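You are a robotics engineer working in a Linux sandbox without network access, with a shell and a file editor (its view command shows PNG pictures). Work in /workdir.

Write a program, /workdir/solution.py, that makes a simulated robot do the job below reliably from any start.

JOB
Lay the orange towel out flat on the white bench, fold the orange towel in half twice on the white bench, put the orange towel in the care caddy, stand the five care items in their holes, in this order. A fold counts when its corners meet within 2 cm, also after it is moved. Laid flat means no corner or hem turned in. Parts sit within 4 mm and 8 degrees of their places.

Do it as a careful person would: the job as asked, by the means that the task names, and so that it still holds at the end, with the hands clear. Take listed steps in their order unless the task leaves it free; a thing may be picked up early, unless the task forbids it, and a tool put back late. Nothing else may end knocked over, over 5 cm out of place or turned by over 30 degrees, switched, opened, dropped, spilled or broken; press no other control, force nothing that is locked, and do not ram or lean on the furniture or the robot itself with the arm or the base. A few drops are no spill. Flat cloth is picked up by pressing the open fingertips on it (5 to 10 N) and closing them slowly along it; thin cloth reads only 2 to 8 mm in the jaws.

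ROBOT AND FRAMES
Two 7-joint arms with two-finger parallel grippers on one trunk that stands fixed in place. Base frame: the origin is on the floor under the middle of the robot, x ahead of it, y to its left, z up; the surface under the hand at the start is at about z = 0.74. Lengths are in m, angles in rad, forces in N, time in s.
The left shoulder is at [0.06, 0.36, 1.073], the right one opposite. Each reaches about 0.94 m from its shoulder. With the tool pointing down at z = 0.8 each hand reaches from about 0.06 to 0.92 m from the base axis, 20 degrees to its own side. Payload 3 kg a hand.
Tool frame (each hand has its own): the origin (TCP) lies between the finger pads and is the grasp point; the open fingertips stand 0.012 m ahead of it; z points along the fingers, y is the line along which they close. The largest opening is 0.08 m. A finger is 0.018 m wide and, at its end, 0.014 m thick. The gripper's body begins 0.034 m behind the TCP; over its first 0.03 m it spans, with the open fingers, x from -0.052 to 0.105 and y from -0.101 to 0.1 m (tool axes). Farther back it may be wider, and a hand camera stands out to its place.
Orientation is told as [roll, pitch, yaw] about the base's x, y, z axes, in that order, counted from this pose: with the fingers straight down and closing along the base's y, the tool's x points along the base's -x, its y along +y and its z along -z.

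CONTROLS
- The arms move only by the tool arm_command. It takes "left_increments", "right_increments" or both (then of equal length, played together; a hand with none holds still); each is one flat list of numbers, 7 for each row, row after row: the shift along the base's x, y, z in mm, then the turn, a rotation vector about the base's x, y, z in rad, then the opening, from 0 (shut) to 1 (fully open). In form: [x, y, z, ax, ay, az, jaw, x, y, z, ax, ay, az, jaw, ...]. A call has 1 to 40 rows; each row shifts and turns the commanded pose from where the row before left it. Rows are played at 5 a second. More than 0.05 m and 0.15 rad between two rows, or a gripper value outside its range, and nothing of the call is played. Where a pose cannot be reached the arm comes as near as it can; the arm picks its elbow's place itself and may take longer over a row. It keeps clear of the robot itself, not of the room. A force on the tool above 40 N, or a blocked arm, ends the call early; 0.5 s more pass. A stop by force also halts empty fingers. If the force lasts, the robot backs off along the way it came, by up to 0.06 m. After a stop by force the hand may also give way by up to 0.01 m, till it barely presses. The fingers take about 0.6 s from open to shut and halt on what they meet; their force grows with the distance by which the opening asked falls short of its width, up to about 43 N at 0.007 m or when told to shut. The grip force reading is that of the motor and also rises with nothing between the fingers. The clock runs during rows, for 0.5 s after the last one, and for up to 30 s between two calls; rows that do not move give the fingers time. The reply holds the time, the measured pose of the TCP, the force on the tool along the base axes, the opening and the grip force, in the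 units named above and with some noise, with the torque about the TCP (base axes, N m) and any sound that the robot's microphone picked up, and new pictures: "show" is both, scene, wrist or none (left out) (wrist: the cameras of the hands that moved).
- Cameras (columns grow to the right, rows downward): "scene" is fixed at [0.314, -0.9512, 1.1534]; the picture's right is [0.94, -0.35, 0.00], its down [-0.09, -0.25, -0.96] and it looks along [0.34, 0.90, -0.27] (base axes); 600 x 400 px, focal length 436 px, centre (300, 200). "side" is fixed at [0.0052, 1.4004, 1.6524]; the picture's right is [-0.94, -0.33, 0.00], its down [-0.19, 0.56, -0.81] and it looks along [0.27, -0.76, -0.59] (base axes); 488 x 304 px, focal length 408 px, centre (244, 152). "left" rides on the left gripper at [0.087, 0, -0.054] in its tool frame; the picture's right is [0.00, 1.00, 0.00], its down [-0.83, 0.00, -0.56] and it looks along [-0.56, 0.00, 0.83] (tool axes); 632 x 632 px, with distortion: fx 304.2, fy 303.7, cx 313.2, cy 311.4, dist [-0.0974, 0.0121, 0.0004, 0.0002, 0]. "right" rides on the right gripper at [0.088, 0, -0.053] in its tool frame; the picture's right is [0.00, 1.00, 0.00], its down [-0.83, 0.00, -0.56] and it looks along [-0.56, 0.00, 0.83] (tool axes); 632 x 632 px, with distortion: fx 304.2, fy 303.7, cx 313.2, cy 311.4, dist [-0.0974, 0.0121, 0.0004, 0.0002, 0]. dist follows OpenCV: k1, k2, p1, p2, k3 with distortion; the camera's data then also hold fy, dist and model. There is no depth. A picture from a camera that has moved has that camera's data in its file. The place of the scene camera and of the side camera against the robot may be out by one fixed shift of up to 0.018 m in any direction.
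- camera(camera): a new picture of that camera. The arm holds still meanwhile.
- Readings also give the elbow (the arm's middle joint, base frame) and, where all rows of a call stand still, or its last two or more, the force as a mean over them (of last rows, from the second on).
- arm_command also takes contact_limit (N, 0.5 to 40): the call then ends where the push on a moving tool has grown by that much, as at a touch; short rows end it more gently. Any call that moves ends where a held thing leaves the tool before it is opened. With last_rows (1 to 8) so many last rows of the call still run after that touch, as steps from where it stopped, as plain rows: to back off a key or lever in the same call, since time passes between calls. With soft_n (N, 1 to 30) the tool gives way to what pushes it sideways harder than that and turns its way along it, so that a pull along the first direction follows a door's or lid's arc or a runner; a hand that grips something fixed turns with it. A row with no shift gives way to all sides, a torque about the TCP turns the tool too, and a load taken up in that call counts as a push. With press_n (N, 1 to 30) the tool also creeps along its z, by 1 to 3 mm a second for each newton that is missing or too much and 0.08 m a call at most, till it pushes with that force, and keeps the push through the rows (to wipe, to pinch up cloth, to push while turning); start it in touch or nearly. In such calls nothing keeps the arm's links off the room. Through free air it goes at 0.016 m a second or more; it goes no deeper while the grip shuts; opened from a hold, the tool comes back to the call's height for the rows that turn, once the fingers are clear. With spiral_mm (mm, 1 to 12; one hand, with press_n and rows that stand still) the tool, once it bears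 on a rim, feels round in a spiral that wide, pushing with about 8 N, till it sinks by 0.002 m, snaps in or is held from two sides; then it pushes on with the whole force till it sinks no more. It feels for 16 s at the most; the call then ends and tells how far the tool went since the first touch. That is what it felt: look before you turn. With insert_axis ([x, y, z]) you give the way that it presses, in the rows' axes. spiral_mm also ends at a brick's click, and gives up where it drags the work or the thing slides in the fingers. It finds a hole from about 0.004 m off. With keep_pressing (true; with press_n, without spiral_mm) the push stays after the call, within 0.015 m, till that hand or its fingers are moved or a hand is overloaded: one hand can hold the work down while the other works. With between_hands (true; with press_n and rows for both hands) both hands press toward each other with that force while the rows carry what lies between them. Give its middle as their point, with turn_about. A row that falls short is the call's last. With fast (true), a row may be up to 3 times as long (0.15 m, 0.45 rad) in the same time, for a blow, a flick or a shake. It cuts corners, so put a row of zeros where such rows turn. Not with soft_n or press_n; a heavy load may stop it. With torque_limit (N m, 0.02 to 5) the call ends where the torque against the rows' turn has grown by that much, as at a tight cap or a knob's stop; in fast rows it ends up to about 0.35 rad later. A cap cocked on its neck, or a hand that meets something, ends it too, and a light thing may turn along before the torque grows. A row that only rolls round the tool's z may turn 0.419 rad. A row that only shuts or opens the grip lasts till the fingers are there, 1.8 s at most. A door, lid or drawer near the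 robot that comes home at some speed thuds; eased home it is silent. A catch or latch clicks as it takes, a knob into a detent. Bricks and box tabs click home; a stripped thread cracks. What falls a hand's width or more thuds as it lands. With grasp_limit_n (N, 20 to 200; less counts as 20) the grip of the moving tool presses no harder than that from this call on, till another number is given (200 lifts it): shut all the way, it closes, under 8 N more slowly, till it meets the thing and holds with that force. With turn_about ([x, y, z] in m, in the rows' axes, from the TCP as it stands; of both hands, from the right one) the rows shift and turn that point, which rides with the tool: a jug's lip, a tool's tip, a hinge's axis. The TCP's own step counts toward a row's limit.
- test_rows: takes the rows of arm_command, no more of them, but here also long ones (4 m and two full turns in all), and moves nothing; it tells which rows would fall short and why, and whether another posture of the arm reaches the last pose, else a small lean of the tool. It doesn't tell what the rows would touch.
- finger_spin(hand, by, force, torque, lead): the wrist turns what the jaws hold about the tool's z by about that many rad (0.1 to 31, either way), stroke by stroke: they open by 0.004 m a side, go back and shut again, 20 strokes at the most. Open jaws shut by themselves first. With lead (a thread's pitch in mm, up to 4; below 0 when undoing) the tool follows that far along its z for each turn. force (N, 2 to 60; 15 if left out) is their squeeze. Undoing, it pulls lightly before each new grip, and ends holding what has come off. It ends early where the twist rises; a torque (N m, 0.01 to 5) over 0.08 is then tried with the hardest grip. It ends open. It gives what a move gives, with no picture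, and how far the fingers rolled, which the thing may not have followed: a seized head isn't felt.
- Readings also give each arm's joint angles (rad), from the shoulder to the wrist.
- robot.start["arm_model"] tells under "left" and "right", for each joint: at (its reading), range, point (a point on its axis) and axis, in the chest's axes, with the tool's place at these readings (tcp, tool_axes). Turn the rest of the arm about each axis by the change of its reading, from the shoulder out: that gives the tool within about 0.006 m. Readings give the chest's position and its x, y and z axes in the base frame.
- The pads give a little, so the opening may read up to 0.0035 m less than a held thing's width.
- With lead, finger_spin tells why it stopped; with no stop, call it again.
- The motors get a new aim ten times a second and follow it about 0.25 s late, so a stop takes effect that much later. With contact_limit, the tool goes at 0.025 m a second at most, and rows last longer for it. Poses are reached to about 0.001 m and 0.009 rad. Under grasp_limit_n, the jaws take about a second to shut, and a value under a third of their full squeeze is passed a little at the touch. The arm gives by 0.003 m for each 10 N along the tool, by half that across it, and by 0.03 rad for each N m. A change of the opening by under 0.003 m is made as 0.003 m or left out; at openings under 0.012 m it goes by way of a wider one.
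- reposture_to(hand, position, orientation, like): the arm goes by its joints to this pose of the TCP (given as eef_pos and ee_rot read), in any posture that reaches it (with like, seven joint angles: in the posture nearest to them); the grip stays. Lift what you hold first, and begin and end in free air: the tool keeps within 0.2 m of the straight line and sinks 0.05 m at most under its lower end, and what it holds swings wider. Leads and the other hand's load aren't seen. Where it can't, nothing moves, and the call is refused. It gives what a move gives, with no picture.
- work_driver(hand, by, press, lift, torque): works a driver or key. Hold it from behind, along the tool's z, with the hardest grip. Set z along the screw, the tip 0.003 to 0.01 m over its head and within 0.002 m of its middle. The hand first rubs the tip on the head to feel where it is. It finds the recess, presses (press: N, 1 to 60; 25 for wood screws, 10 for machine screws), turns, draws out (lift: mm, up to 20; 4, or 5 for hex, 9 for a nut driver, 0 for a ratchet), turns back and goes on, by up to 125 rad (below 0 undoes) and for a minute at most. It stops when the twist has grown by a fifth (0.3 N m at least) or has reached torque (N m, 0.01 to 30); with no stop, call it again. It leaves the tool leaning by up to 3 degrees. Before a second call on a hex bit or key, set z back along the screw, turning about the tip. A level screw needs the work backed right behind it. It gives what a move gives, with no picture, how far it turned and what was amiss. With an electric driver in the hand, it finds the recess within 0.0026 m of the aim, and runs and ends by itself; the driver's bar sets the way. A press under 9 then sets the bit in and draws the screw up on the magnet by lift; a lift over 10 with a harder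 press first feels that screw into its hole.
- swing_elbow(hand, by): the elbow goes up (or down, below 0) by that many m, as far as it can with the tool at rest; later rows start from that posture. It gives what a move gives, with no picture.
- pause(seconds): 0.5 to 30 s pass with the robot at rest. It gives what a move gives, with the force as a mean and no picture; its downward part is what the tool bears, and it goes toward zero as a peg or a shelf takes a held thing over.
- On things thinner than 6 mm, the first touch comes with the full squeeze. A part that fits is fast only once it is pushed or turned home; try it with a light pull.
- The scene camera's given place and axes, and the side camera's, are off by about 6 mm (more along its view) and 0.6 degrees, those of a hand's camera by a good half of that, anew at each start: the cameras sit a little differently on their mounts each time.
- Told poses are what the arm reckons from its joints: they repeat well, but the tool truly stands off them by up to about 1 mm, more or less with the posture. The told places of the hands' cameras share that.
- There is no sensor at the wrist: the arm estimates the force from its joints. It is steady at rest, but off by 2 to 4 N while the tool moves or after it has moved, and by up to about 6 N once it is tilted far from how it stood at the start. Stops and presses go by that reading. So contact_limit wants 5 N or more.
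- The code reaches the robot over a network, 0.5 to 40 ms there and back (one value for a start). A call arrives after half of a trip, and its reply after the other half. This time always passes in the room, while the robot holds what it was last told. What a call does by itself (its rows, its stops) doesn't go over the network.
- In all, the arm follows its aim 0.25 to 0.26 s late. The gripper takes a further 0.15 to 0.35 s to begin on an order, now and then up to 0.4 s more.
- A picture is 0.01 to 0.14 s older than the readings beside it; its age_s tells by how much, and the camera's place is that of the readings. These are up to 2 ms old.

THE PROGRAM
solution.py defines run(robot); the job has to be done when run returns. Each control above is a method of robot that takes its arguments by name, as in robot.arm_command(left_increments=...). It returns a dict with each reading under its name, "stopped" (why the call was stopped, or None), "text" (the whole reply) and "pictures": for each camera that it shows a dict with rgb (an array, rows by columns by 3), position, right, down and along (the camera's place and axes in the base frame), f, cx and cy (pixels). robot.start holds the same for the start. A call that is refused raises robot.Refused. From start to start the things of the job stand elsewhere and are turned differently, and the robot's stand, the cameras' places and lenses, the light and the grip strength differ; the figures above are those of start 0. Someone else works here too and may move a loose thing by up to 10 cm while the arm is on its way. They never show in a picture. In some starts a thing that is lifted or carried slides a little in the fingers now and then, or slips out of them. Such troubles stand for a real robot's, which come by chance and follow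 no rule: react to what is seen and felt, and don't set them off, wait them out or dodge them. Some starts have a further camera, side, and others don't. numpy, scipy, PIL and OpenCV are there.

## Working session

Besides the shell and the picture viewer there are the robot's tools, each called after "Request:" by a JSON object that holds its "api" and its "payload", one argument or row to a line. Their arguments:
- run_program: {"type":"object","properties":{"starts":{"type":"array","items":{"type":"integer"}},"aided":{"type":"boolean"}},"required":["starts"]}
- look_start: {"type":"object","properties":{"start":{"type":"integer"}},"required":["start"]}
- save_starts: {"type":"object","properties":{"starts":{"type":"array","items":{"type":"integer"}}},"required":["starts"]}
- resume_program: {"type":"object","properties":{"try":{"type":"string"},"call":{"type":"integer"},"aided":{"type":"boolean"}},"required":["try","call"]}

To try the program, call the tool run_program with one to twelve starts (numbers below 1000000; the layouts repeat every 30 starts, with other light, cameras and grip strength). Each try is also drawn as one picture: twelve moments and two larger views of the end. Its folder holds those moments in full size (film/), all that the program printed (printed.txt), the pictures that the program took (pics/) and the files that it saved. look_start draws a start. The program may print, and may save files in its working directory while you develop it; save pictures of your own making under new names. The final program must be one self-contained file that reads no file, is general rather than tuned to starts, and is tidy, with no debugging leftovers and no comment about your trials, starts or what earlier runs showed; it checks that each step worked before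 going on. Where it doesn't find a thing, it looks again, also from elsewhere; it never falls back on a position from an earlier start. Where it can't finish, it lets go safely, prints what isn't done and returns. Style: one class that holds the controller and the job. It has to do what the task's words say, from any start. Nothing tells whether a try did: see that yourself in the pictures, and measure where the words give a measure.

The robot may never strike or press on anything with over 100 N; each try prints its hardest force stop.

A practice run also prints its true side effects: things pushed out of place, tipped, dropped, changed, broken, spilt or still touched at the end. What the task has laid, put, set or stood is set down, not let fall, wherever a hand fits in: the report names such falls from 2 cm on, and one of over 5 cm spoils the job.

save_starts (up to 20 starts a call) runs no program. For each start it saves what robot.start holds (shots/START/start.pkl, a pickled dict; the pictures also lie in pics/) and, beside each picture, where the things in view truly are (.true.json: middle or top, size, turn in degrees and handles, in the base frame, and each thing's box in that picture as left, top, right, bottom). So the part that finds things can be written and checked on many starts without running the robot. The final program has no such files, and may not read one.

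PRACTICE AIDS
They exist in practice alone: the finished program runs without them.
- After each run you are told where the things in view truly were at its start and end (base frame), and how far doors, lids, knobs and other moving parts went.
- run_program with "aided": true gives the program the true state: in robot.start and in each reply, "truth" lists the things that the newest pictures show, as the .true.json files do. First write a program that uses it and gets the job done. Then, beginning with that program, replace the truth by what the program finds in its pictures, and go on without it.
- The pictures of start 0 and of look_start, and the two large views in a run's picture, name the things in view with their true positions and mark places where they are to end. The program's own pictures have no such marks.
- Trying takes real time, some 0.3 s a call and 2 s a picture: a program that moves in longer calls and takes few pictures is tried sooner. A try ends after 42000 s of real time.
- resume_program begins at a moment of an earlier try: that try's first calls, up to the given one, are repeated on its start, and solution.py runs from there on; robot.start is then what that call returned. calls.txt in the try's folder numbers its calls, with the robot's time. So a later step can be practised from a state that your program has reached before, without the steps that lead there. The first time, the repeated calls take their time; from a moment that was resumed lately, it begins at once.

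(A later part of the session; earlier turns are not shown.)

```bash
cd /workdir/dev; cat p5_items.py
```

```text
    # ------------------------------------------------------------------ the care items in pictures

    @staticmethod
    def ring(width, square, centre=(0.0, 0.0), length=None):
        """Points round a circle or a rectangle, with their outward normals: rows of x, y, nx, ny."""
        if not square:
            normals = toward(np.arange(32) * np.pi / 16).T
            return np.c_[centre + normals * width / 2, normals]
        half = np.array([length or width, width]) / 2
        normals = np.repeat([[1.0, 0.0], [0.0, 1.0], [-1.0, 0.0], [0.0, -1.0]], 8, axis=0)
        sideways = np.abs(normals[:, ::-1]) * np.tile(np.linspace(-0.8, 0.8, 8), 4)[:, None]
        return np.c_[centre + (normals + sideways) * half, normals]

    def fit_edges(self, picture, shape, z, xy, reach, angles):
        """Lays a shape's edges on those in the picture, within `reach` of xy: place, angle and how well they agree."""
        cell = 0.0005
        low = np.asarray(xy) - (np.linalg.norm(shape[:, :2], axis=1).max() + reach + 0.012)
        view = np.log(self.top_down(picture, low, 2 * np.asarray(xy) - low, z, cell=cell).astype(np.float32) + 12)

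        def best(blur, xy, reach, step, angles):
            slopes = np.stack(np.gradient(cv2.GaussianBlur(view, (0, 0), blur), axis=(0, 1)), -1) * blur
            shifts = np.arange(-reach, reach + step / 2, step)
            places = xy + np.stack(np.meshgrid(shifts, shifts), -1).reshape(-1, 2)
            found = []
            for angle in angles:
                turn = np.array([toward(angle), perp(toward(angle))])
                cells = np.rint((places[:, None] + shape[:, :2] @ turn - low) / cell).astype(int)
                across = np.einsum("pkcn,kn->pkc", slopes[cells[..., 0], cells[..., 1]], shape[:, 2:] @ turn)
                strength = np.linalg.norm(across, axis=2)
                scores = (strength / (strength + 0.05)).mean(1)
                found.append((scores.max(), angle, places[scores.argmax()]))
            return max(found, key=lambda one: one[0])

        _, angle, xy = best(2.5, xy, reach, 0.001, angles)
        spacing = angles[1] - angles[0] if len(angles) > 1 else 0.0
        score, angle, xy = best(1.3, xy, 0.001, 0.00025, np.unique(angle + spacing * np.linspace(-0.8, 0.8, 9)))
        return xy, angle, score

    def hole(self, item):
        return self.caddy_point(HOLE_ALONG, item.hole[0])

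    def on_rack(self, point):
        offset, along = point[:2] - self.caddy_point(HOLE_ALONG, 0), self.caddy["along"]
        return abs(offset @ along) < 0.04 and abs(cross(along, offset)) < CADDY_SIZE[1] / 2 + 0.005

    def find_rack(self, picture):
        """Corrects the caddy's place by the rims of the holes and the rack's long sides."""
        near, far = np.subtract(RACK_ALONG, HOLE_ALONG)
        sides = [(x, y, 1.0, 0.0) for x in (near, far) for y in np.linspace(-0.1, 0.1, 20)]
        shape = np.vstack([self.ring(item.hole[1], item.square, (0.0, item.hole[0])) for item in ITEMS] + [sides])
        xy, angle, score = self.fit_edges(picture, shape, RACK_Z, self.caddy_point(HOLE_ALONG, 0), 0.012,
                                          heading(self.caddy["along"]) + np.linspace(-0.06, 0.06, 7))
        if score < 0.25:
            return False
        self.caddy = {"middle": xy - HOLE_ALONG * toward(angle), "along": toward(angle)}
        return True

    def patches(self, picture, item):
        """How much each pixel looks like the middle of the item's telltale patch, and the best sight lines to it."""
        tone = np.log(self.balanced(picture))
        colours = np.dstack([tone[..., 0] - tone[..., 1], tone[..., 2] - tone[..., 1], tone.max(2)])
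        match = ((colours > item.low) & (colours < item.high)).all(2).astype(np.float32)
        match[385:] = 0
        size = picture["f"] * item.parts[-1][2] / (picture["position"][2] - BENCH_Z - item.mark)
        likeness = cv2.GaussianBlur(match, (0, 0), size / 3) - cv2.GaussianBlur(match, (0, 0), size)
        peaks = np.argwhere((likeness > 0.15) & (likeness >= cv2.dilate(likeness, np.ones((11, 11)))))
        peaks = peaks[np.argsort(-likeness[tuple(peaks.T)])[:10]]
        lines = self.sight_lines(picture, peaks[:, ::-1]) @ picture["axes"] if len(peaks) else []
        return likeness, [unit(line) for line in lines]

    def locate(self, item, pictures):
        """The place of the item's telltale patch, where sight lines from two pictures meet; or None."""
        if item is BRUSH:       # black bristles do not show against the rack, but the wooden handle does
            axis = [[*self.hole(item), RACK_Z + z] for z in (0.005, 0.01, 0.015)]
            shown = [self.balanced(p)[tuple(self.pixels(p, axis).T[::-1])] for p in pictures[:3]]
            if all(np.median(colours[:, 0] / colours[:, 2]) > 1.4 for colours in shown[:2]):
                return np.r_[self.hole(item), FLOOR_Z + item.mark]
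        seen = [(picture, *self.patches(picture, item)) for picture in pictures]
        best, best_score = None, 0.7
        for (first, _, lines), (second, _, others) in combinations(seen, 2):
            for a, b in product(lines, others):
                s, t = np.linalg.lstsq(np.c_[a, -b], second["position"] - first["position"], rcond=None)[0]
                ends = first["position"] + s * a, second["position"] + t * b
                point = np.mean(ends, axis=0)
                if (dist(*ends) > 0.006 or not BENCH_Z < point[2] < RACK_Z + item.mark + 0.01
                        or point[0] < self.near_x - 0.03 or point[1] < self.right_y - 0.03
                        or (item is BRUSH and point[2] < RACK_Z + 0.04 and self.on_rack(point))):
                    continue
                votes = sorted(likeness[tuple(self.pixels(picture, point)[::-1])] for picture, likeness, _ in seen)
                if sum(votes[-3:]) > best_score:
                    best, best_score = point, sum(votes[-3:])
        return best

    def find_items(self):
        """The caddy and every item that can be found, looking from more places while one is missing."""
        self.park("right")
        pictures, places = [], {}
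        views = ((0.2, 0.6), (0.13, 0.74), (0.22, 0.84), (0.3, 0.66), (0.12, 0.5), (0.16, 0.98), (0.4, 0.8), (0.15, 0.33))
        for dx, dy in views:
            pictures.append(self.look_down("left", (self.near_x + dx, self.right_y + dy), 0.4))
            if len(pictures) == 1 and not self.find_rack(pictures[0]):
                self.look_for_caddy()
            if len(pictures) >= 3:
                found = {item: self.locate(item, pictures) for item in ITEMS if item not in places}
                places.update({item: point for item, point in found.items() if point is not None})
                if len(places) == len(ITEMS):
                    break
        return places

    def in_hole(self, item, mark):
        return dist(mark[:2], self.hole(item)) < 0.015 and -0.02 < mark[2] - item.mark - FLOOR_Z < 0.011

    @staticmethod
    def top_of(item, mark):
        """The top of an item if it stands: on the bench, on the stock board or on something higher."""
        foot = mark[2] - item.mark + 0.002
        return np.r_[mark[:2], (foot if foot > BOARD_Z + 0.007 else np.clip(foot, BENCH_Z, BOARD_Z)) + item.parts[-1][1]]

    def look_over(self, hand, point, yaw):
        """A picture from straight above a point."""
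        camera = np.array([point[0], point[1], max(point[2] + 0.13, 0.95)])
        tcp = camera.copy()
        for _ in range(4):
            goal = self.aloft(hand, tcp, tcp[2], yaw)
            tcp += camera - goal[:3] - axes_of(goal) @ CAMERA
        self.travel(hand, goal)
        return self.snap(hand)

    def look_at_item(self, hand, item, mark, yaw):
        """A close look: whether the item stands, the place of its top and its angle; None if it is not there."""
        top, (_, height, width) = self.top_of(item, mark), item.parts[-1]
        picture = self.look_over(hand, top, yaw)
        readings = []
        if mark[2] > BENCH_Z + item.mark - 0.018:
            angles = np.arange(18) * np.pi / 36 if item.square else [0.0]
            xy, angle, score = self.fit_edges(picture, self.ring(width, item.square), top[2] - 0.001, mark[:2], 0.011, angles)
            readings.append((score, True, np.r_[xy, top[2]], angle))
        if mark[2] < BENCH_Z + item.mark - 0.004 or self.on_rack(mark):
            patch = height / 2 if len(item.parts) == 1 else height - 0.007
            z = max(mark[2] + 0.002 - (width / 2 if item.square else 0.0), BENCH_Z + width / 2)
            shape = np.vstack([self.ring(w, True, ((a + b) / 2 - patch, 0.0), b - a) for a, b, w in item.parts])
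            xy, angle, score = self.fit_edges(picture, shape, z + (width / 2 if item.square else 0.0), mark[:2], 0.008,
                                              np.arange(72) * np.pi / 36)
            readings.append((score, False, np.r_[xy + (height - patch) * toward(angle), z], angle))
        score, *reading = max(readings, key=lambda one: one[0])
        return reading if score > 0.45 else None

    # ------------------------------------------------------------------ handling the care items

    def obstacles(self, places, but):
        """Points on the caddy's rim and on the other items."""
        rim = self.ring(CADDY_SIZE[1], True, length=CADDY_SIZE[0])[:, :2]
        rim = np.vstack([rim, rim * 1.25]).clip(-np.divide(CADDY_SIZE, 2), np.divide(CADDY_SIZE, 2))
        points = [[*self.caddy_point(*p), BENCH_Z + CADDY_HEIGHT] for p in rim]
        for item, mark in places.items():
            if item is not but:
                foot = min(self.top_of(item, mark)[2] - item.parts[-1][1], mark[2] - item.mark + 0.018)
                points += [[*p, foot + top] for _, top, width in item.parts
                           for p in self.ring(width, False, mark[:2])[::4, :2]]
        return np.array(points)

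    @staticmethod
    def clearance(at, opening, points):
        """Room between points and the fingers, body and camera of a hand."""
        x, y, z = ((points - at[:3]) @ axes_of(at)).T
        fingers = np.max([np.abs(x) - 0.012, np.abs(y) - opening / 2 - 0.016 - 1.5 * np.maximum(-z - 0.008, 0), z - TIP], 0)
        body = np.max([-0.052 - x, x - 0.105, np.abs(y) - 0.1, z + 0.034], 0)
        return float(np.minimum(fingers, body).min())

    def hand_for(self, item, point):
        """The hand that can stand upright at the point; if both can, one that also gets to the item's hole."""
        def slack(hand, xy):
            return 0.245 - abs(self.stretch(hand, xy, point[2]) - 0.46)

        return max(HANDS, key=lambda h: (slack(h, point) > 0, slack(h, self.hole(item)) > 0, h == "left", slack(h, point)))

    def grasp_pose(self, hand, item, top, places, angle=None):
        """The upright grasp with the most room round it, and that room. `angle` is that of a square item's sides."""
        middle = self.middle_yaw(hand, top)
        yaws = np.arange(-16, 16) * np.pi / 8 if angle is None else angle + np.arange(-5, 6) * np.pi / 2
        points = self.obstacles(places, item)
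        grasps = [pose(top, top[2] - item.grip, yaw) for yaw in yaws if abs(yaw - middle) < 2.4]
        rooms = [self.clearance(at, item.parts[-1][2] + 0.024, points) for at in grasps]
        return max(zip(grasps, rooms), key=lambda pair: min(pair[1], 0.01) - 0.001 * abs(pair[0][5] - middle))

    def holds(self, hand, item):
        return self.jaw[hand] == 0 and abs(self.width(hand) - item.parts[-1][2]) < 0.006

    def release(self, hand):
        """Opens the fingers a little and draws them straight back."""
        self.set_jaws([hand], min(self.width(hand) + 0.014, OPEN))
        at = self.here(hand)
        back = at - np.r_[0.04 * axes_of(at)[:, 2], 0, 0, 0]
        self.go(hand, back, back + [0, 0, 0.06, 0, 0, 0], step=0.02)

    def close_on(self, hand, item, at):
        """Goes in along the fingers, grips and lifts; False if the hand met something or holds nothing."""
        before = at - np.r_[0.03 * axes_of(at)[:, 2], 0, 0, 0]
        if self.go(hand, before + [0, 0, 0.02, 0, 0, 0], before, step=0.025) and self.go(
                hand, at, step=0.005, contact_limit=8):
            self.set_jaws([hand], 0.0)
        if self.holds(hand, item):
            self.go(hand, self.raised(hand, 0.035), step=0.012)
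        if not self.holds(hand, item):
            self.release(hand)
        return self.holds(hand, item)

    def set_down(self, hand, foot, tilt=0.0):
        """Stands the held item, whose foot is that far under the TCP, on the free bench right of the caddy."""
        wide = hand == "right" and tilt != 0
        xy = np.array([self.near_x + 0.2, self.wall_y() - 0.25] if wide else [self.near_x + 0.1, self.wall_y() - 0.08])
        yaw = self.azimuth(hand, xy) - SIDE[hand] * np.pi / 2
        self.travel(hand, pose(xy, 0.87 + foot, yaw), 0.87 + foot)
        self.go(hand, *[tilted(xy, z + foot, yaw, tilt) for z in (0.85, BENCH_Z + 0.02)], step=0.03)
        self.go(hand, self.raised(hand, -0.04), step=0.005, contact_limit=6)
        self.release(hand)

    def set_upright(self, item, top, angle, places):
        """Takes a lying item near its top, turns it upright and stands it on the bench."""
        foot = item.parts[-1][1] - 0.009
        spot, z = top[:2] - 0.009 * toward(angle), max(top[2] + 0.002, BENCH_Z + 0.017)
        points, opening = self.obstacles(places, item), item.parts[-1][2] + 0.02
        options = []
        for hand, (side, lean) in product(HANDS, ((-1, 0.65), (1, 0.3), (1, 0.0))):
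            middle = self.middle_yaw(hand, spot)
            at = tilted(spot, z, middle + wrap(heading(-side * toward(angle)) - middle), side * lean)
            outward = at[3:5] @ toward(self.azimuth(hand, spot))
            if (0.215 < self.stretch(hand, spot, z, outward) < 0.7 and abs(at[5] - middle) < 2.6
                    and (side > 0 or foot > 0.068)):
                options.append((min(self.clearance(at, opening, points), 0.008) + 0.003 * lean, hand, at, side * lean - side * np.pi / 2))
        for _, hand, at, tilt in sorted(options, key=lambda option: -option[0]):
            self.park(OTHER[hand], far=True)
            self.jaw[hand] = opening
            if self.travel(hand, at + [0, 0, 0.14, 0, 0, 0], 0.93) and self.close_on(hand, item, at):
                self.set_down(hand, foot, tilt)
                return

    def insert(self, hand, item):
        """Carries the held item to the rack and lowers it into its hole; False if it still holds it outside."""
        foot = item.parts[-1][1] - item.grip

        def over(xy, z):
            return self.aloft(hand, xy, z + foot, heading(self.caddy["along"]) - SIDE[hand] * np.pi / 2)

        def seated():
            return self.here(hand)[2] - foot < FLOOR_Z + 0.009

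        self.travel(hand, over(self.caddy_point(0.065, -SIDE[hand] * 0.075), 0.85), 0.85 + foot)
        if not (self.holds(hand, item) and self.find_rack(self.snap(hand))):
            return False
        for spiral in (4, 7):
            self.go(hand, over(self.hole(item), 0.85), over(self.hole(item), RACK_Z + 0.009), step=0.025, rest=1)
            if not self.holds(hand, item):
                return False
            self.go(hand, over(self.hole(item), FLOOR_Z - 0.003), step=0.005, contact_limit=6)
            for options in ({}, {"spiral_mm": spiral}):
                if not seated():
                    self.play({hand: [[0] * 7] * 10}, press_n=8, **options)
            if seated():
                self.release(hand)
                return True
            self.go(hand, self.raised(hand, 0.03), step=0.015)
        return False

    def stand(self, item, places):
        """One go at an item; True if it was felt to sink into its hole."""
        top = self.top_of(item, places[item])
        hand = self.hand_for(item, top)
        self.park(OTHER[hand], far=True)
        self.jaw[hand] = item.parts[-1][2] + 0.024
        reading = self.look_at_item(hand, item, places[item], self.grasp_pose(hand, item, top, places)[0][5])
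        if reading is None:
            return False
        stands, top, angle = reading
        if not stands:
            self.set_upright(item, top, angle, places)
        elif self.close_on(hand, item, self.grasp_pose(hand, item, top, places, angle if item.square else None)[0]):
            if self.stretch(hand, self.hole(item), top[2]) < 0.705 and self.insert(hand, item):
                return True
            if self.holds(hand, item):
                self.set_down(hand, item.parts[-1][1] - item.grip)
            else:
                self.release(hand)
        return False

    def stand_items(self):
        """Stands the items in their holes and checks after each where they all are."""
        tries, seated = dict.fromkeys(ITEMS, 0), dict.fromkeys(ITEMS, False)
        while True:
            places = self.find_items()
            left = [item for item in ITEMS if not (seated[item] and item in places and self.in_hole(item, places[item]))]
            if not left:
                return
            tops = {item: self.top_of(item, places[item]) for item in left if item in places and tries[item] < 6}
            if not tops:
                raise Unfinished("not in its hole: " + ", ".join(item.name for item in left))
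            roomy = [item for item, top in tops.items()
                     if self.grasp_pose(self.hand_for(item, top), item, top, places)[1] > 0.003]
            item = (roomy or list(tops))[0]
            tries[item] += 1
            seated[item] = self.stand(item, places)
```

```bash
cd /workdir; ls runs | tail -15; d=$(ls -d runs/046*430*); grep -n "take_lowest" $d/log.txt | head -10; awk '/> take_lowest/{c++} c>=1 && c<=2' $d/log.txt | grep -v "PIC" | cut -c1-260 | head -50
```

```text
045_start22
045_start3
045_start4
046_start420
046_start421
046_start422
046_start423
046_start424
046_start428
046_start430
046_start432
046_start433
046_start438
046_start440
046_start442
37:> take_lowest left 
50:< take_lowest True t=57 #33 real=159
53:> take_lowest right 
65:< take_lowest True t=80 #44 real=239
217:> take_lowest left 
230:< take_lowest True t=322 #157 real=907
233:> take_lowest right 
245:< take_lowest True t=346 #168 real=1020
258:> take_lowest right 
271:< take_lowest True t=400 #186 real=1259
> take_lowest left 
      #24 t=35.7 r[ 0.608 -0.449  1.14  -0.003 -0.002  1.045] F[-0.5, -0.2, -2.1] w0.0027 g26  Q [-0.25 -0.02  0.09  1.91 -0.    1.25 -1.21]
      #25 t=40.8 l[ 0.455 -0.032  1.14   0.35  -1.249 -1.294] F[3.2, -2.6, 0.7] w0.0801 g0 r[ 0.551 -0.265  1.271  0.357  1.252  1.295] F[-3.7, 3.3, -1.6] w0.0027 g26  Q [ 1.61 -0.38 -0.82  2.4   1.94  0.39 -2.38] [-0.11 -0.34 -0.06  2.24  1.33  1.38 -1.87]
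      #26 t=46.5 r[ 0.551 -0.264  1.271  0.351  1.256  1.298] F[-3.8, 3.4, 0.2] w0.0027 g26 {'fast': True} Q [-0.11 -0.34 -0.07  2.24  1.33  1.38 -1.87]
      #27 t=48.0 r[ 0.52  -0.265  1.47   0.352  1.253  1.297] F[-4.8, 2.1, -0.6] w0.0027 g26  Q [-0.13 -0.39 -0.07  1.87  1.27  1.52 -1.46]
> lowest_point left 
      #28 t=52.0 l[ 0.414 -0.101  1.12   0.349 -1.249 -1.298] F[2.0, -1.2, 1.1] w0.0801 g0  Q [ 1.62 -0.2  -0.71  2.33  2.24  0.42 -2.53]
      #30 t=53.5 l[ 0.534 -0.1    1.137  0.347 -1.258 -1.298] F[1.4, -1.5, -1.8] w0.0801 g0  Q [ 1.5   0.08 -0.82  2.1   1.97  0.68 -2.18]
< lowest_point [ 0.578 -0.221  1.105] t=54 #31 real=146
      #32 t=55.6 l[ 0.579 -0.224  1.121  0.343 -1.253 -1.306] F[0.2, -1.5, -1.8] w0.0801 g0  Q [ 1.48  0.54 -0.83  1.69  2.1   0.75 -1.97]
      #33 t=57.4 l[ 0.579 -0.224  1.121  0.343 -1.253 -1.306] F[0.1, -1.4, -1.8] w0.0019 g40  Q [ 1.48  0.54 -0.83  1.69  2.11  0.75 -1.97]
< take_lowest True t=57 #33 real=159
      #34 t=59.5 l[ 0.52  -0.264  1.421  0.348 -1.252 -1.303] F[1.4, -1.8, -0.3] w0.0019 g40 r[ 0.482 -0.399  1.29   0.345  1.253  1.303] F[-3.9, 2.6, -0.5] w0.0027 g26  Q [ 1.62  0.41 -0.96  1.28  1.38  0.66 -1.12] [-0.21 -0.4  -0.32  2.22  1.13  1.69 -1.89]
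      #35 t=61.2 r[ 0.482 -0.4    1.291  0.347  1.251  1.301] F[-3.9, 3.4, -1.5] w0.0797 g0  Q [-0.21 -0.4  -0.32  2.22  1.13  1.69 -1.88]
> take_lowest right 
      #36 t=62.8 l[ 0.55  -0.265  1.271  0.346 -1.251 -1.299] F[2.2, -3.2, 0.1] w0.0019 g40 r[ 0.456 -0.495  1.14   0.347  1.251  1.301] F[-3.8, 3.1, -0.2] w0.0797 g0  Q [ 1.54  0.45 -0.83  1.48  1.74  0.6  -1.56] [-0.28 -0.14 -0.5   2.29  1.    1.78 -2.28]
      #37 t=68.9 l[ 0.55  -0.264  1.271  0.352 -1.256 -1.294] F[2.2, -1.4, 1.3] w0.0019 g40 {'fast': True} Q [ 1.56  0.46 -0.85  1.49  1.76  0.6  -1.57]
      #38 t=70.4 l[ 0.52  -0.264  1.47   0.347 -1.252 -1.3  ] F[2.6, -1.3, -2.2] w0.0019 g40  Q [ 1.54  0.46 -0.97  1.11  1.32  0.74 -0.97]
> lowest_point right 
      #39 t=74.3 r[ 0.414 -0.428  1.12   0.347  1.251  1.301] F[-4.1, 3.8, -0.5] w0.0797 g0  Q [-0.32 -0.36 -0.4   2.55  0.99  1.65 -2.28]
      #41 t=76.0 r[ 0.535 -0.427  1.085  0.347  1.253  1.294] F[-2.9, 3.1, -1.2] w0.0797 g0  Q [-0.21  0.01 -0.35  2.27  1.18  1.6  -2.33]
< lowest_point [ 0.573 -0.303  1.055] t=76 #42 real=228
      #43 t=78.0 r[ 0.573 -0.301  1.071  0.345  1.25   1.304] F[-5.2, 3.1, -0.8] w0.0797 g0  Q [-0.05 -0.01 -0.19  2.34  1.39  1.36 -2.31]
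      #44 t=79.7 r[ 0.573 -0.301  1.071  0.35   1.256  1.304] F[-5.2, 3.2, -0.7] w0.0019 g40  Q [-0.05 -0.01 -0.19  2.34  1.39  1.37 -2.32]
< take_lowest True t=80 #44 real=239
< take_diagonal True t=80 #44 real=239
> spread 0.4380 0.2350 (0.3580, -0.2006) -1 
      #45 t=82.7 l[ 0.47  -0.201  1.115 -0.003  0.002 -1.567] F[-0.4, -3.0, -1.3] w0.0019 g40 r[ 0.47  -0.639  1.116  0.002 -0.004  1.571] F[-2.1, 2.1, -0.6] w0.0019 g40  Q [ 1.66  0.72 -1.1   1.28  0.64  1.5  -0.94] [-0.32 -0.2  -0.26  2.16 -0.06  1.16 -2.12]
      #46 t=89.7 l[ 0.47  -0.201  1.115 -0.002  0.002 -1.573] F[-1.4, -2.9, -2.0] w0.0019 g40 r[ 0.47  -0.638  1.115 -0.001 -0.002  1.569] F[-1.4, 1.2, -2.8] w0.0019 g40 {'fast': True} Q [ 1.63  0.68 -1.03  1.29  0.58  1.48 -0.92] [-0.32 -0.19 -0.26  2.16 -0.0
      #47 t=92.8 l[ 0.653 -0.201  1.025  0.242 -0.231 -1.569] F[1.5, -0.9, -1.4] w0.0019 g40 r[ 0.653 -0.638  1.025 -0.001 -0.002  1.569] F[-1.9, 1.9, -0.3] w0.0019 g40  Q [ 1.28  0.95 -0.9   1.13  0.82  1.03 -1.14] [-0.26  0.37 -0.2   1.7   0.08  1.09 -2.06]
      #48 t=97.9 l[ 0.358 -0.2    0.77   0.007 -0.009 -1.571] F[-0.3, -0.6, 0.0] w0.0019 g40 r[ 0.359 -0.639  0.771  0.001  0.005  1.568] F[1.6, 1.8, -0.9] w0.0019 g40  Q [ 1.78  0.94 -0.75  1.8   0.9   0.78 -1.02] [-0.58  0.34 -0.12  2.65  0.27  0.17 -2.52]
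< spread True t=98 #48 real=315
      #49 t=99.4 r[ 0.359 -0.639  0.771  0.002  0.005  1.572] F[0.8, 2.6, -1.0] w0.0449 g0  Q [-0.58  0.34 -0.11  2.65  0.26  0.16 -2.52]
      #50 t=101.2 r[ 0.36  -0.639  0.85  -0.002 -0.002  1.573] F[0.3, 1.5, -1.8] w0.0449 g0  Q [-0.47  0.06 -0.27  2.7   0.04  0.38 -2.35]
      #51 t=105.0 r[ 0.568 -0.391  1.19  -0.299 -0.004 -0.008] F[-0.1, 0.9, -1.1] w0.0797 g0  Q [-0.3   0.04  0.25  1.68 -0.03  1.73 -0.04]
< next_corner tip[ 0.555 -0.5  ] a111 f3.4 l0.044/0.179
      #53 t=107.9 r[ 0.621 -0.441  0.881 -0.3    0.003  0.006] F[0.0, 0.2, 0.3] w0.0797 g0  Q [-0.29  0.47  0.17  1.9  -0.13  1.08 -0.06]
< hem_line 0.032391455
< hem_line 0.0023040306
< lies_on_top True
> take {right: tip[ 0.555 -0.5  ] a111 f3.4 l0.044/0.179} [ 0.358 -0.2  ] 
      #55 t=112.5 r[ 0.546 -0.484  0.84  -0.002 -0.002  1.88 ] F[-0.1, 1.2, -0.9] w0.0364 g0  Q [-0.66  0.31  0.38  2.39 -0.25  0.48 -1.95]
      #57 t=114.2 r[ 0.538 -0.483  0.764 -0.001 -0.003  1.878] F[-1.7, 1.4, -1.2] w0.0364 g0  Q [-0.57  0.5   0.25  2.37 -0.4   0.32 -1.84]
      #58 t=116.4 r[ 0.538 -0.483  0.753 -0.001 -0.003  1.878] F[-1.2, 1.7, 1.5] w0.0364 g0  Q [-0.55  0.53  0.23  2.35 -0.42  0.3  -1.82]
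      #59 t=117.7 r[ 0.538 -0.483  0.753 -0.003 -0.004  1.878] F[-1.9, 2.1, 4.6] w0.0364 g1  Q [-0.55  0.53  0.23  2.35 -0.42  0.3  -1.82]
      #60 t=119.1 r[ 0.538 -0.483  0.753 -0.002 -0.003  1.88 ] F[-2.7, 2.6, 4.8] w0.0080 g1  Q [-0.55  0.53  0.24  2.35 -0.42  0.3  -1.83]
      #61 t=120.4 r[ 0.539 -0.483  0.753  0.003  0.004  1.881] F[-2.4, 1.9, 5.1] w0.0024 g25  Q [-0.56  0.53  0.24  2.35 -0.41  0.3  -1.83]
      #62 t=121.5 r[ 0.538 -0.483  0.767  0.002  0.006  1.879] F[-2.3, 1.1, -0.9] w0.0024 g26  Q [-0.58  0.49  0.27  2.37 -0.39  0.32 -1.85]
< take True t=122 #62 real=402
> spread 0.3349 0.2700 (0.6480, -0.2076) 1 
```

```bash
cd /workdir/dev; diff old_p2_v5.txt p2_towel.py; cat kin.py
```

```text
81c81
<         while dist((near + FLAP, left - TOWEL_LONG + FROM_CORNER), self.shoulder["right"][:2]) < 0.34:
---
>         while dist((near + FLAP, left - TOWEL_LONG + FROM_CORNER), self.shoulder["right"][:2]) < ELBOW_ROOM:
207c207
<     def pinch(self, grips):
---
>     def pinch(self, grips, layers=1):
213c213
<             self.press(hands)
---
>             self.press(hands, layers)
316,317c316
<             self.go(holder, self.aloft(holder, self.here(holder), BENCH_Z + 0.35, self.here(holder)[5]))
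<         self.move({holder: [self.level(holder, spot)], hand: [self.level(hand, spot - [0, 0, 0.33], 0.22)]})
---
>             self.go(holder, self.aloft(holder, self.here(holder), BENCH_Z + 0.4, self.here(holder)[5]))
318a318,321
>             if not turn:                            # shaken just over the bench, it cannot be flung off it
>                 self.move({holder: [self.level(holder, spot + [0.03, 0, -0.2])],
>                            hand: [self.level(hand, spot - [0, 0, 0.33], 0.24)]})
>                 self.shake([holder])
320c323
<             if not (self.holds_cloth(holder) if turn else self.shake([holder])):
---
>             if not self.holds_cloth(holder):
370a374,389
>     def take_middle(self):
>         """The right hand pinches the towel far from its edges: for one that offers no tip, or lies in the caddy."""
>         outline, along, options = self.look_at_towel(), self.caddy["along"], []
>         polygon = (outline[::4] / PIXEL).astype(np.float32)
>         for spot in product(*(np.arange(low, high, 0.01) for low, high in zip(outline.min(0), outline.max(0)))):
>             grip, offset = (np.array(spot), perp(along), None), spot - self.caddy_point(-0.03, 0)
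>             inside = max(abs(offset @ along), abs(cross(along, offset))) < 0.075 and self.reaches("right", spot)
>             if inside or self.can_pinch("right", grip):
>                 options.append((cv2.pointPolygonTest(polygon, tuple(grip[0] / PIXEL), True), grip, 6 if inside else 2))
>         if options:
>             _, grip, layers = max(options, key=lambda option: option[0])
>             self.park("left", far=True)
>             if self.hover("right", grip):
>                 self.pinch({"right": grip}, layers)
>         return self.holds_cloth("right")
> 
375,376c394,396
<         tips.sort(key=lambda tip: min(tip["fault"], 3) - 15 * dist(tip["point"], middle))
<         if not any(self.take({"right": tip}) for tip in tips[:2]):
---
>         tips.sort(key=lambda tip: min(tip["fault"], 3) - 15 * dist(tip["point"], middle)
>                   + 5 * (dist(tip["point"], self.shoulder["right"][:2]) < ELBOW_ROOM - 0.02))
>         if not (any(self.take({"right": tip}) for tip in tips[:2]) or self.take_middle()):
import pickle,numpy as np
from scipy.spatial.transform import Rotation as R
np.set_printoptions(precision=3,suppress=True,linewidth=200)
S=pickle.load(open('/workdir/shots/0/start.pkl','rb'))
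def fk(h,q):
    m=S['arm_model'][h]; P=np.array(m['point'],float); A=np.array(m['axis'],float); t=np.array(m['tcp']); T=np.array(m['tool_axes'],float)
    for i in range(7):
        r=R.from_rotvec(A[i]/np.linalg.norm(A[i])*(q[i]-m['at'][i])); o=P[i].copy()
        P[i+1:]=r.apply(P[i+1:]-o)+o if i<6 else P[i+1:]
        if i<6: A[i+1:]=r.apply(A[i+1:])
        t=r.apply(t-o)+o; T=r.apply(T)
    J=np.vstack([np.cross(A,t-P).T,A.T])
    return P+[0,0,1.073],t+[0,0,1.073],T,J
if __name__=='__main__':
    for q in ([-1.69,-0.67,2.15,2.81,1.7,0.56,-2.38],S['arm_model']['right']['at'],[0,.35,0,2.8,0,0,0],[0,.45,0,2.5,0,.19,0],[0,.7,0,1.8,0,.64,0]):
        P,t,T,J=fk('right',q); print(t,'elbow',P[3],'sv',np.linalg.svd(J)[1],'gain',np.abs(np.linalg.pinv(J.T)[:3]).max(1), 'lever z',J[2])
```

```bash
cd /workdir; d=$(ls -d runs/046*430*); sed -n 200,300p $d/log.txt | grep -v "PIC" | sed -e 's/F\[[^]]*\]//g' -e 's/ g[0-9]* //g' | cut -c1-250 | head -80
```

```text
< lies_flat False
< near_hem None
> open_out <(1067, 2)> 
> take_diagonal <(1067, 2)> 
> take {right: tip[ 0.536 -0.581] a85 f0.7 l0.083/0.392} 
      #139 t=285.7 r[ 0.538 -0.565  0.84  -0.002 -0.005  1.667]  w0.0360 Q [-0.18  0.33 -0.21  2.33  0.13  0.49 -2.16]
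      #141 t=287.4 r[ 0.534 -0.557  0.764  0.002  0.004  1.667]  w0.0360 Q [-0.2   0.52 -0.16  2.31  0.25  0.33 -2.24]
      #142 t=289.5 r[ 0.534 -0.557  0.754  0.005  0.003  1.666]  w0.0359 Q [-0.22  0.54 -0.14  2.3   0.26  0.31 -2.25]
      #143 t=290.9 r[ 0.535 -0.557  0.754  0.007  0.003  1.667]  w0.0359 Q [-0.22  0.54 -0.14  2.3   0.26  0.31 -2.25]
      #144 t=292.2 r[ 0.535 -0.557  0.754  0.009  0.003  1.667]  w0.0359 Q [-0.22  0.55 -0.14  2.3   0.26  0.31 -2.25]
      #145 t=294.5 r[ 0.535 -0.557  0.756  0.004  0.     1.667]  w0.0083 Q [-0.21  0.54 -0.15  2.3   0.25  0.31 -2.24]
      TEXT ['stopped in row 3 (right hand): the held thing left the tool; the commanded pose is now the measured one']
      #146 t=296.3 r[ 0.535 -0.557  0.756  0.006  0.001  1.667]  w0.0024 Q [-0.21  0.54 -0.15  2.3   0.25  0.31 -2.24]
      #147 t=297.4 r[ 0.535 -0.557  0.772  0.004  0.     1.667]  w0.0024 Q [-0.2   0.49 -0.16  2.31  0.23  0.34 -2.23]
< take True t=297 #147 real=819
> take_lowest left 
      #148 t=299.7 r[ 0.535 -0.557  1.141  0.004  0.     1.667]  w0.0024 Q [-0.13 -0.15 -0.25  2.05 -0.04  1.23 -2.03]
      #149 t=304.8 l[ 0.456 -0.033  1.14   0.353 -1.249 -1.295]  w0.0801r[ 0.551 -0.265  1.27   0.343  1.252  1.306]  w0.0024 Q [ 0.84 -0.25 -0.13  2.42  1.97  0.6  -2.26] [ 0.11 -0.34 -0.25  2.24  1.27  1.33 -1.86]
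      #150 t=311.3 r[ 0.551 -0.265  1.27   0.342  1.253  1.307]  w0.0024{'fast': True} Q [ 0.17 -0.35 -0.3   2.24  1.26  1.31 -1.85]
      #151 t=312.9 r[ 0.519 -0.265  1.471  0.351  1.254  1.293]  w0.0024 Q [ 0.17 -0.42 -0.28  1.88  1.17  1.43 -1.42]
> lowest_point left 
      #152 t=316.8 l[ 0.414 -0.1    1.12   0.346 -1.252 -1.3  ]  w0.0801 Q [ 0.89 -0.16 -0.01  2.36  2.22  0.52 -2.41]
      #154 t=318.3 l[ 0.535 -0.101  1.145  0.349 -1.251 -1.299]  w0.0801 Q [ 0.79  0.04 -0.09  2.09  1.92  0.62 -2.17]
< lowest_point [ 0.513 -0.206  1.102] t=318 #155 real=895
      #156 t=320.3 l[ 0.514 -0.209  1.118  0.35  -1.254 -1.304]  w0.0801 Q [ 0.88  0.26  0.    1.86  2.1   0.47 -2.28]
      #157 t=322.2 l[ 0.514 -0.209  1.118  0.35  -1.254 -1.303]  w0.0026 Q [ 0.88  0.26  0.    1.86  2.11  0.47 -2.28]
< take_lowest True t=322 #157 real=907
      #158 t=324.3 l[ 0.52  -0.264  1.421  0.345 -1.253 -1.299]  w0.0026r[ 0.482 -0.399  1.29   0.351  1.256  1.298]  w0.0024 Q [ 1.02  0.28 -0.12  1.31  1.    0.47 -1.02] [ 0.04 -0.44 -0.52  2.23  1.06  1.6  -1.85]
      #159 t=326.2 r[ 0.483 -0.399  1.29   0.344  1.252  1.3  ]  w0.0801 Q [ 0.04 -0.44 -0.52  2.23  1.06  1.6  -1.84]
> take_lowest right 
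      #160 t=327.9 l[ 0.55  -0.265  1.27   0.347 -1.253 -1.297]  w0.0026r[ 0.455 -0.495  1.14   0.345  1.253  1.3  ]  w0.0801 Q [ 0.88  0.34  0.04  1.48  1.47  0.37 -1.58] [-0.   -0.18 -0.76  2.29  0.97  1.74 -2.26]
      #161 t=333.9 l[ 0.55  -0.264  1.269  0.347 -1.255 -1.3  ]  w0.0026{'fast': True} Q [ 0.9   0.34  0.02  1.49  1.48  0.37 -1.59]
      #162 t=335.4 l[ 0.52  -0.264  1.471  0.346 -1.253 -1.301]  w0.0026 Q [ 0.99  0.32 -0.11  1.14  0.86  0.56 -0.86]
> lowest_point right 
      #163 t=339.3 r[ 0.415 -0.428  1.12   0.35   1.254  1.296]  w0.0801 Q [-0.04 -0.42 -0.65  2.56  0.93  1.56 -2.22]
      #165 t=340.9 r[ 0.534 -0.427  1.161  0.35   1.254  1.296]  w0.0801 Q [ 0.1  -0.13 -0.64  2.22  1.14  1.61 -2.16]
< lowest_point [ 0.47  -0.271  1.122] t=341 #166 real=991
      #167 t=343.2 r[ 0.471 -0.269  1.139  0.345  1.25   1.307]  w0.0801 Q [ 0.18 -0.49 -0.36  2.64  1.27  1.22 -2.12]
      #168 t=346.4 r[ 0.471 -0.27   1.139  0.348  1.249  1.306]  w0.0019 Q [ 0.18 -0.49 -0.36  2.64  1.27  1.22 -2.13]
< take_lowest True t=346 #168 real=1020
< take_diagonal True t=346 #168 real=1020
> spread 0.4380 0.2350 (0.3580, -0.2006) -1 
      #169 t=349.4 l[ 0.469 -0.202  1.115 -0.003  0.004 -1.576]  w0.0026r[ 0.47  -0.638  1.114 -0.005  0.005  1.572]  w0.0019 Q [ 1.16  0.48 -0.3   1.31  0.14  1.38 -0.71] [-0.18 -0.2  -0.4   2.16 -0.08  1.17 -2.1 ]
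      #170 t=356.3 l[ 0.469 -0.202  1.114 -0.004  0.007 -1.576]  w0.0026r[ 0.47  -0.637  1.114 -0.003  0.002  1.573]  w0.0019{'fast': True} Q [ 1.18  0.48 -0.32  1.31  0.15  1.38 -0.71] [-0.18 -0.2  -0.39  2.17 -0.08  1.17 -2.1 ]
      #171 t=359.4 l[ 0.652 -0.201  1.025  0.25  -0.233 -1.572]  w0.0026r[ 0.654 -0.638  1.025 -0.002  0.     1.568]  w0.0019 Q [ 0.96  0.77 -0.31  1.18  0.27  0.88 -0.94] [-0.15  0.38 -0.33  1.69  0.14  1.09 -2.09]
      #172 t=364.6 l[ 0.359 -0.2    0.771  0.003 -0.    -1.575]  w0.0026r[ 0.358 -0.639  0.77   0.003  0.002  1.571]  w0.0019 Q [ 1.3   0.74 -0.22  1.85  0.27  0.59 -0.66] [-0.5   0.34 -0.17  2.65  0.38  0.17 -2.6 ]
< spread True t=365 #172 real=1111
      #173 t=366.5 r[ 0.358 -0.639  0.77   0.005  0.004  1.571]  w0.0445 Q [-0.51  0.35 -0.16  2.64  0.38  0.16 -2.61]
      #174 t=367.6 r[ 0.357 -0.64   0.851  0.    -0.005  1.573]  w0.0445 Q [-0.34  0.06 -0.4   2.7   0.06  0.38 -2.37]
      #175 t=371.3 r[ 0.568 -0.389  1.19  -0.3   -0.001 -0.003]  w0.0796 Q [-0.18  0.04  0.14  1.67 -0.02  1.73 -0.04]
< next_corner None
> take_lowest right 
      #177 t=373.7 l[ 0.36  -0.199  1.141  0.003 -0.    -1.571]  w0.0026 Q [ 1.33  0.24 -0.29  1.58  0.07  1.32 -0.54]
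      #178 t=378.5 l[ 0.55  -0.264  1.271  0.345 -1.255 -1.3  ]  w0.0026r[ 0.455 -0.496  1.14   0.348  1.255  1.297]  w0.0796 Q [ 1.    0.34 -0.11  1.48  1.52  0.4  -1.58] [-0.35 -0.13 -0.44  2.28  1.    1.79 -2.28]
      #179 t=384.4 l[ 0.55  -0.264  1.271  0.345 -1.255 -1.3  ]  w0.0026{'fast': True} Q [ 0.98  0.34 -0.08  1.48  1.51  0.4  -1.58]
      #180 t=385.9 l[ 0.52  -0.264  1.47   0.345 -1.253 -1.3  ]  w0.0026 Q [ 1.11  0.33 -0.28  1.13  0.94  0.58 -0.88]
> lowest_point right 
      #181 t=389.9 r[ 0.415 -0.428  1.119  0.348  1.255  1.296]  w0.0796 Q [-0.34 -0.35 -0.38  2.55  1.    1.66 -2.28]
      #183 t=391.4 r[ 0.534 -0.427  1.159  0.348  1.251  1.304]  w0.0796 Q [-0.23 -0.1  -0.32  2.22  1.16  1.64 -2.18]
< lowest_point [ 0.48  -0.233  1.131] t=391 #184 real=1226
      #185 t=394.0 r[ 0.48  -0.231  1.147  0.35   1.25   1.302]  w0.0796 Q [-0.09 -0.46 -0.01  2.62  1.43  1.28 -2.12]
      #186 t=399.7 r[ 0.48  -0.232  1.147  0.348  1.251  1.304]  w0.0027 Q [-0.09 -0.46 -0.01  2.62  1.43  1.28 -2.12]
< take_lowest True t=400 #186 real=1259
> spread 0.4380 0.2350 (0.6680, -0.2006) 1 
      #187 t=402.6 l[ 0.466 -0.208  1.115  0.002 -0.009 -1.574]  w0.0026r[ 0.472 -0.631  1.114 -0.005  0.009  1.578]  w0.0027 Q [ 1.23  0.49 -0.38  1.3   0.18  1.37 -0.72] [-0.47 -0.19 -0.11  2.17 -0.02  1.17 -2.14]
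      #188 t=409.6 l[ 0.466 -0.208  1.115  0.002 -0.004 -1.576]  w0.0026r[ 0.473 -0.631  1.113 -0.005  0.005  1.576]  w0.0027{'fast': True} Q [ 1.25  0.5  -0.41  1.3   0.2   1.38 -0.73] [-0.44 -0.19 -0.13  2.17 -0.02  1.17 -2.14]
      #189 t=411.1 l[ 0.377 -0.193  1.025 -0.001  0.004 -1.568]  w0.0026r[ 0.371 -0.647  1.027  0.009 -0.007  1.564]  w0.0000 Q [ 1.38  0.33 -0.37  1.77  0.13  1.07 -0.6 ] [-0.56 -0.33 -0.18  2.54 -0.07  0.91 -2.25]
      TEXT ['stopped in row 7 (right hand): the held thing left the tool; the commanded pose is now the measured one']
      #190 t=416.2 l[ 0.667 -0.2    0.771  0.158 -0.152 -1.569]  w0.0026r[ 0.667 -0.638  0.771 -0.002 -0.002  1.573]  w0.0000 Q [ 0.87  1.29 -0.24  0.85  0.3   0.81 -0.93] [-0.39  0.8  -0.05  1.7   0.05  0.65 -2.03]
< spread False t=416 #190 real=1325
< open_out None t=416 #190 real=1325
      #191 t=417.7 l[ 0.667 -0.2    0.77   0.156 -0.15  -1.569]  w0.0452r[ 0.667 -0.639  0.77  -0.002 -0.002  1.573]  w0.0452 Q [ 0.86  1.29 -0.24  0.85  0.3   0.81 -0.93] [-0.39  0.8  -0.05  1.7   0.05  0.65 -2.03]
      #192 t=419.6 l[ 0.667 -0.2    0.85   0.267 -0.246 -1.571]  w0.0452r[ 0.668 -0.639  0.85  -0.002 -0.002  1.573]  w0.0452 Q [ 0.93  1.03 -0.27  1.18  0.36  0.61 -1.  ] [-0.39  0.64 -0.05  1.74  0.04  0.77 -2.02]
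      #193 t=423.3 l[ 0.419  0.299  1.101  0.006 -0.002  0.002]  w0.0452 Q [ 0.78 -0.7  -0.53  2.56 -0.35  1.23  0.48]
      #194 t=427.2 r[ 0.568 -0.392  1.191 -0.297 -0.008 -0.002]  w0.0801 Q [-0.01  0.03 -0.04  1.68 -0.02  1.73 -0.05]
< lies_flat False
< near_hem None
> open_out <(923, 2)> 
> take_diagonal <(923, 2)> 
> take {right: tip[ 0.716 -0.238] a70 f5.6 l0.029/0.023} 
```

```bash
cd /workdir; d=$(ls -d runs/046*430*); sed -n 300,380p $d/log.txt | grep -v "PIC" | sed -e 's/F\[[^]]*\]//g' -e 's/ g[0-9]* //g' | cut -c1-230 | grep -A32 "> take_lowest" | head -48
```

```text
(no output)
```

```bash
cd /workdir; d=$(ls -d runs/046*430*); grep -n "take_lowest" $d/log.txt | tail -8;  n=$(grep -n "> take_lowest" $d/log.txt | sed -n 6p | cut -d: -f1); sed -n "$n,+40p" $d/log.txt | grep -v "PIC" | sed -e 's/F\[[^]]*\]//g' -e 's/ g[0-9]* //g' | cut -c1-230
```

```text
406:> take_lowest right 
468:< take_lowest True t=649 #323 real=1894
498:> take_lowest left 
511:< take_lowest True t=705 #349 real=2025
514:> take_lowest right 
526:< take_lowest True t=729 #360 real=2105
539:> take_lowest right 
552:< take_lowest True t=778 #378 real=2297
> take_lowest left 
      #204 t=443.6 r[ 0.693 -0.228  1.14  -0.     0.004  2.396]  w0.0020 Q [-0.03  0.29  0.28  1.52 -0.08  1.34 -2.14]
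      #205 t=448.6 l[ 0.456 -0.034  1.141  0.34  -1.245 -1.304]  w0.0801r[ 0.551 -0.264  1.27   0.354  1.249  1.296]  w0.0019 Q [ 2.15 -0.88 -1.42  2.6  -0.26 -0.31 -0.71] [-0.2  -0.34  0.02  2.24  1.34  1.4  -1.87]
      #206 t=454.4 r[ 0.551 -0.264  1.27   0.35   1.252  1.298]  w0.0019{'fast': True} Q [-0.15 -0.33 -0.02  2.24  1.34  1.39 -1.87]
      #207 t=455.9 r[ 0.52  -0.264  1.471  0.35   1.25   1.298]  w0.0019 Q [-0.18 -0.39 -0.04  1.86  1.28  1.54 -1.46]
> lowest_point left 
      #208 t=459.8 l[ 0.414 -0.1    1.12   0.352 -1.257 -1.295]  w0.0801 Q [ 2.45 -0.75 -1.54  2.57 -0.16 -0.53 -0.67]
      #210 t=461.4 l[ 0.535 -0.101  1.08   0.349 -1.253 -1.303]  w0.0801 Q [ 2.56 -1.   -1.76  2.28 -0.32 -0.32 -0.8 ]
< lowest_point [ 0.541 -0.233  1.016] t=461 #211 real=1416
      #212 t=463.2 l[ 0.528 -0.187  1.033  0.347 -1.251 -1.3  ]  w0.0801 Q [ 2.86 -1.23 -1.7   2.08  0.31 -0.42 -1.52]
      TEXT ['left hand out of reach, approached as far as the arm can: row 5 (row 5: joint 1 at its end (1 is at the shoulder); short by 0.009 m and 0.0 rad)']
      #213 t=465.1 l[ 0.528 -0.187  1.033  0.348 -1.249 -1.299]  w0.0000 Q [ 2.86 -1.23 -1.7   2.08  0.3  -0.42 -1.51]
      #214 t=466.8 l[ 0.528 -0.187  1.033  0.348 -1.249 -1.299]  w0.0801 Q [ 2.86 -1.23 -1.7   2.08  0.3  -0.42 -1.51]
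      #215 t=468.9 l[ 0.482 -0.023  1.033  0.348 -1.249 -1.299]  w0.0801 Q [ 2.3  -1.24 -1.57  2.59  0.22 -0.41 -1.49]
      #216 t=472.0 r[ 0.52  -0.264  1.47   1.147  0.62   0.497]  w0.0019 Q [-0.39 -0.74  0.34  2.17  1.23  0.71 -1.05]
> lowest_point left 
      #217 t=476.8 l[ 0.414 -0.099  1.12   0.345 -1.253 -1.302]  w0.0801 Q [ 2.49 -1.04 -1.36  2.54  0.47 -0.55 -1.39]
      #219 t=478.4 l[ 0.535 -0.1    1.08   0.347 -1.252 -1.3  ]  w0.0801 Q [ 2.55 -1.12 -1.58  2.28  0.32 -0.32 -1.46]
< lowest_point [ 0.558 -0.254  1.014] t=478 #220 real=1457
      #221 t=480.0 l[ 0.538 -0.187  1.029  0.339 -1.261 -1.304]  w0.0801 Q [ 2.86 -1.3  -1.66  2.03  0.43 -0.4  -1.69]
      TEXT ['left hand out of reach, approached as far as the arm can: row 5 (row 5: joint 1 at its end (1 is at the shoulder); short by 0.01 m and 0.0 rad)']
      #222 t=481.7 l[ 0.54  -0.187  1.03   0.342 -1.26  -1.301]  w0.0000 Q [ 2.86 -1.3  -1.66  2.03  0.43 -0.4  -1.69]
      #223 t=483.4 l[ 0.54  -0.187  1.03   0.342 -1.26  -1.301]  w0.0796 Q [ 2.86 -1.3  -1.66  2.03  0.43 -0.4  -1.69]
      #224 t=484.7 l[ 0.499 -0.042  1.03   0.356 -1.253 -1.302]  w0.0796 Q [ 2.38 -1.32 -1.54  2.49  0.42 -0.43 -1.73]
      #225 t=486.6 r[ 0.52  -0.265  1.47   0.805  1.018  0.902]  w0.0019 Q [-0.23 -0.59  0.1   2.06  1.26  1.1  -1.3 ]
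> lowest_point left 
      #226 t=490.9 l[ 0.415 -0.1    1.12   0.35  -1.256 -1.298]  w0.0796 Q [ 2.51 -1.08 -1.36  2.53  0.51 -0.57 -1.45]
      #228 t=492.5 l[ 0.535 -0.1    1.08   0.345 -1.248 -1.305]  w0.0796 Q [ 2.55 -1.12 -1.57  2.27  0.38 -0.32 -1.51]
< lowest_point [ 0.552 -0.237  1.014] t=492 #229 real=1490
      #230 t=494.3 l[ 0.537 -0.187  1.03   0.348 -1.252 -1.296]  w0.0796 Q [ 2.86 -1.26 -1.69  2.05  0.35 -0.4  -1.58]
      TEXT ['left hand out of reach, approached as far as the arm can: row 6 (row 6: joint 1 at its end (1 is at the shoulder); short by 0.013 m and 0.0 rad)']
      #231 t=496.0 l[ 0.537 -0.187  1.03   0.348 -1.252 -1.296]  w0.0000 Q [ 2.86 -1.26 -1.69  2.05  0.35 -0.4  -1.58]
      #232 t=497.5 l[ 0.537 -0.187  1.03   0.348 -1.252 -1.296]  w0.0797 Q [ 2.86 -1.26 -1.69  2.05  0.35 -0.4  -1.58]
      #233 t=498.8 l[ 0.493 -0.025  1.03   0.347 -1.255 -1.299]  w0.0797 Q [ 2.31 -1.29 -1.56  2.55  0.32 -0.4  -1.62]
      #234 t=500.9 l[ 0.455 -0.033  1.14   0.346 -1.253 -1.299]  w0.0797r[ 0.549 -0.265  1.27   0.341  1.252  1.3  ]  w0.0019 Q [ 2.2  -1.04 -1.25  2.58  0.54 -0.34 -1.47] [-0.14 -0.34 -0.04  2.24  1.33  1.4  -1.87]
```

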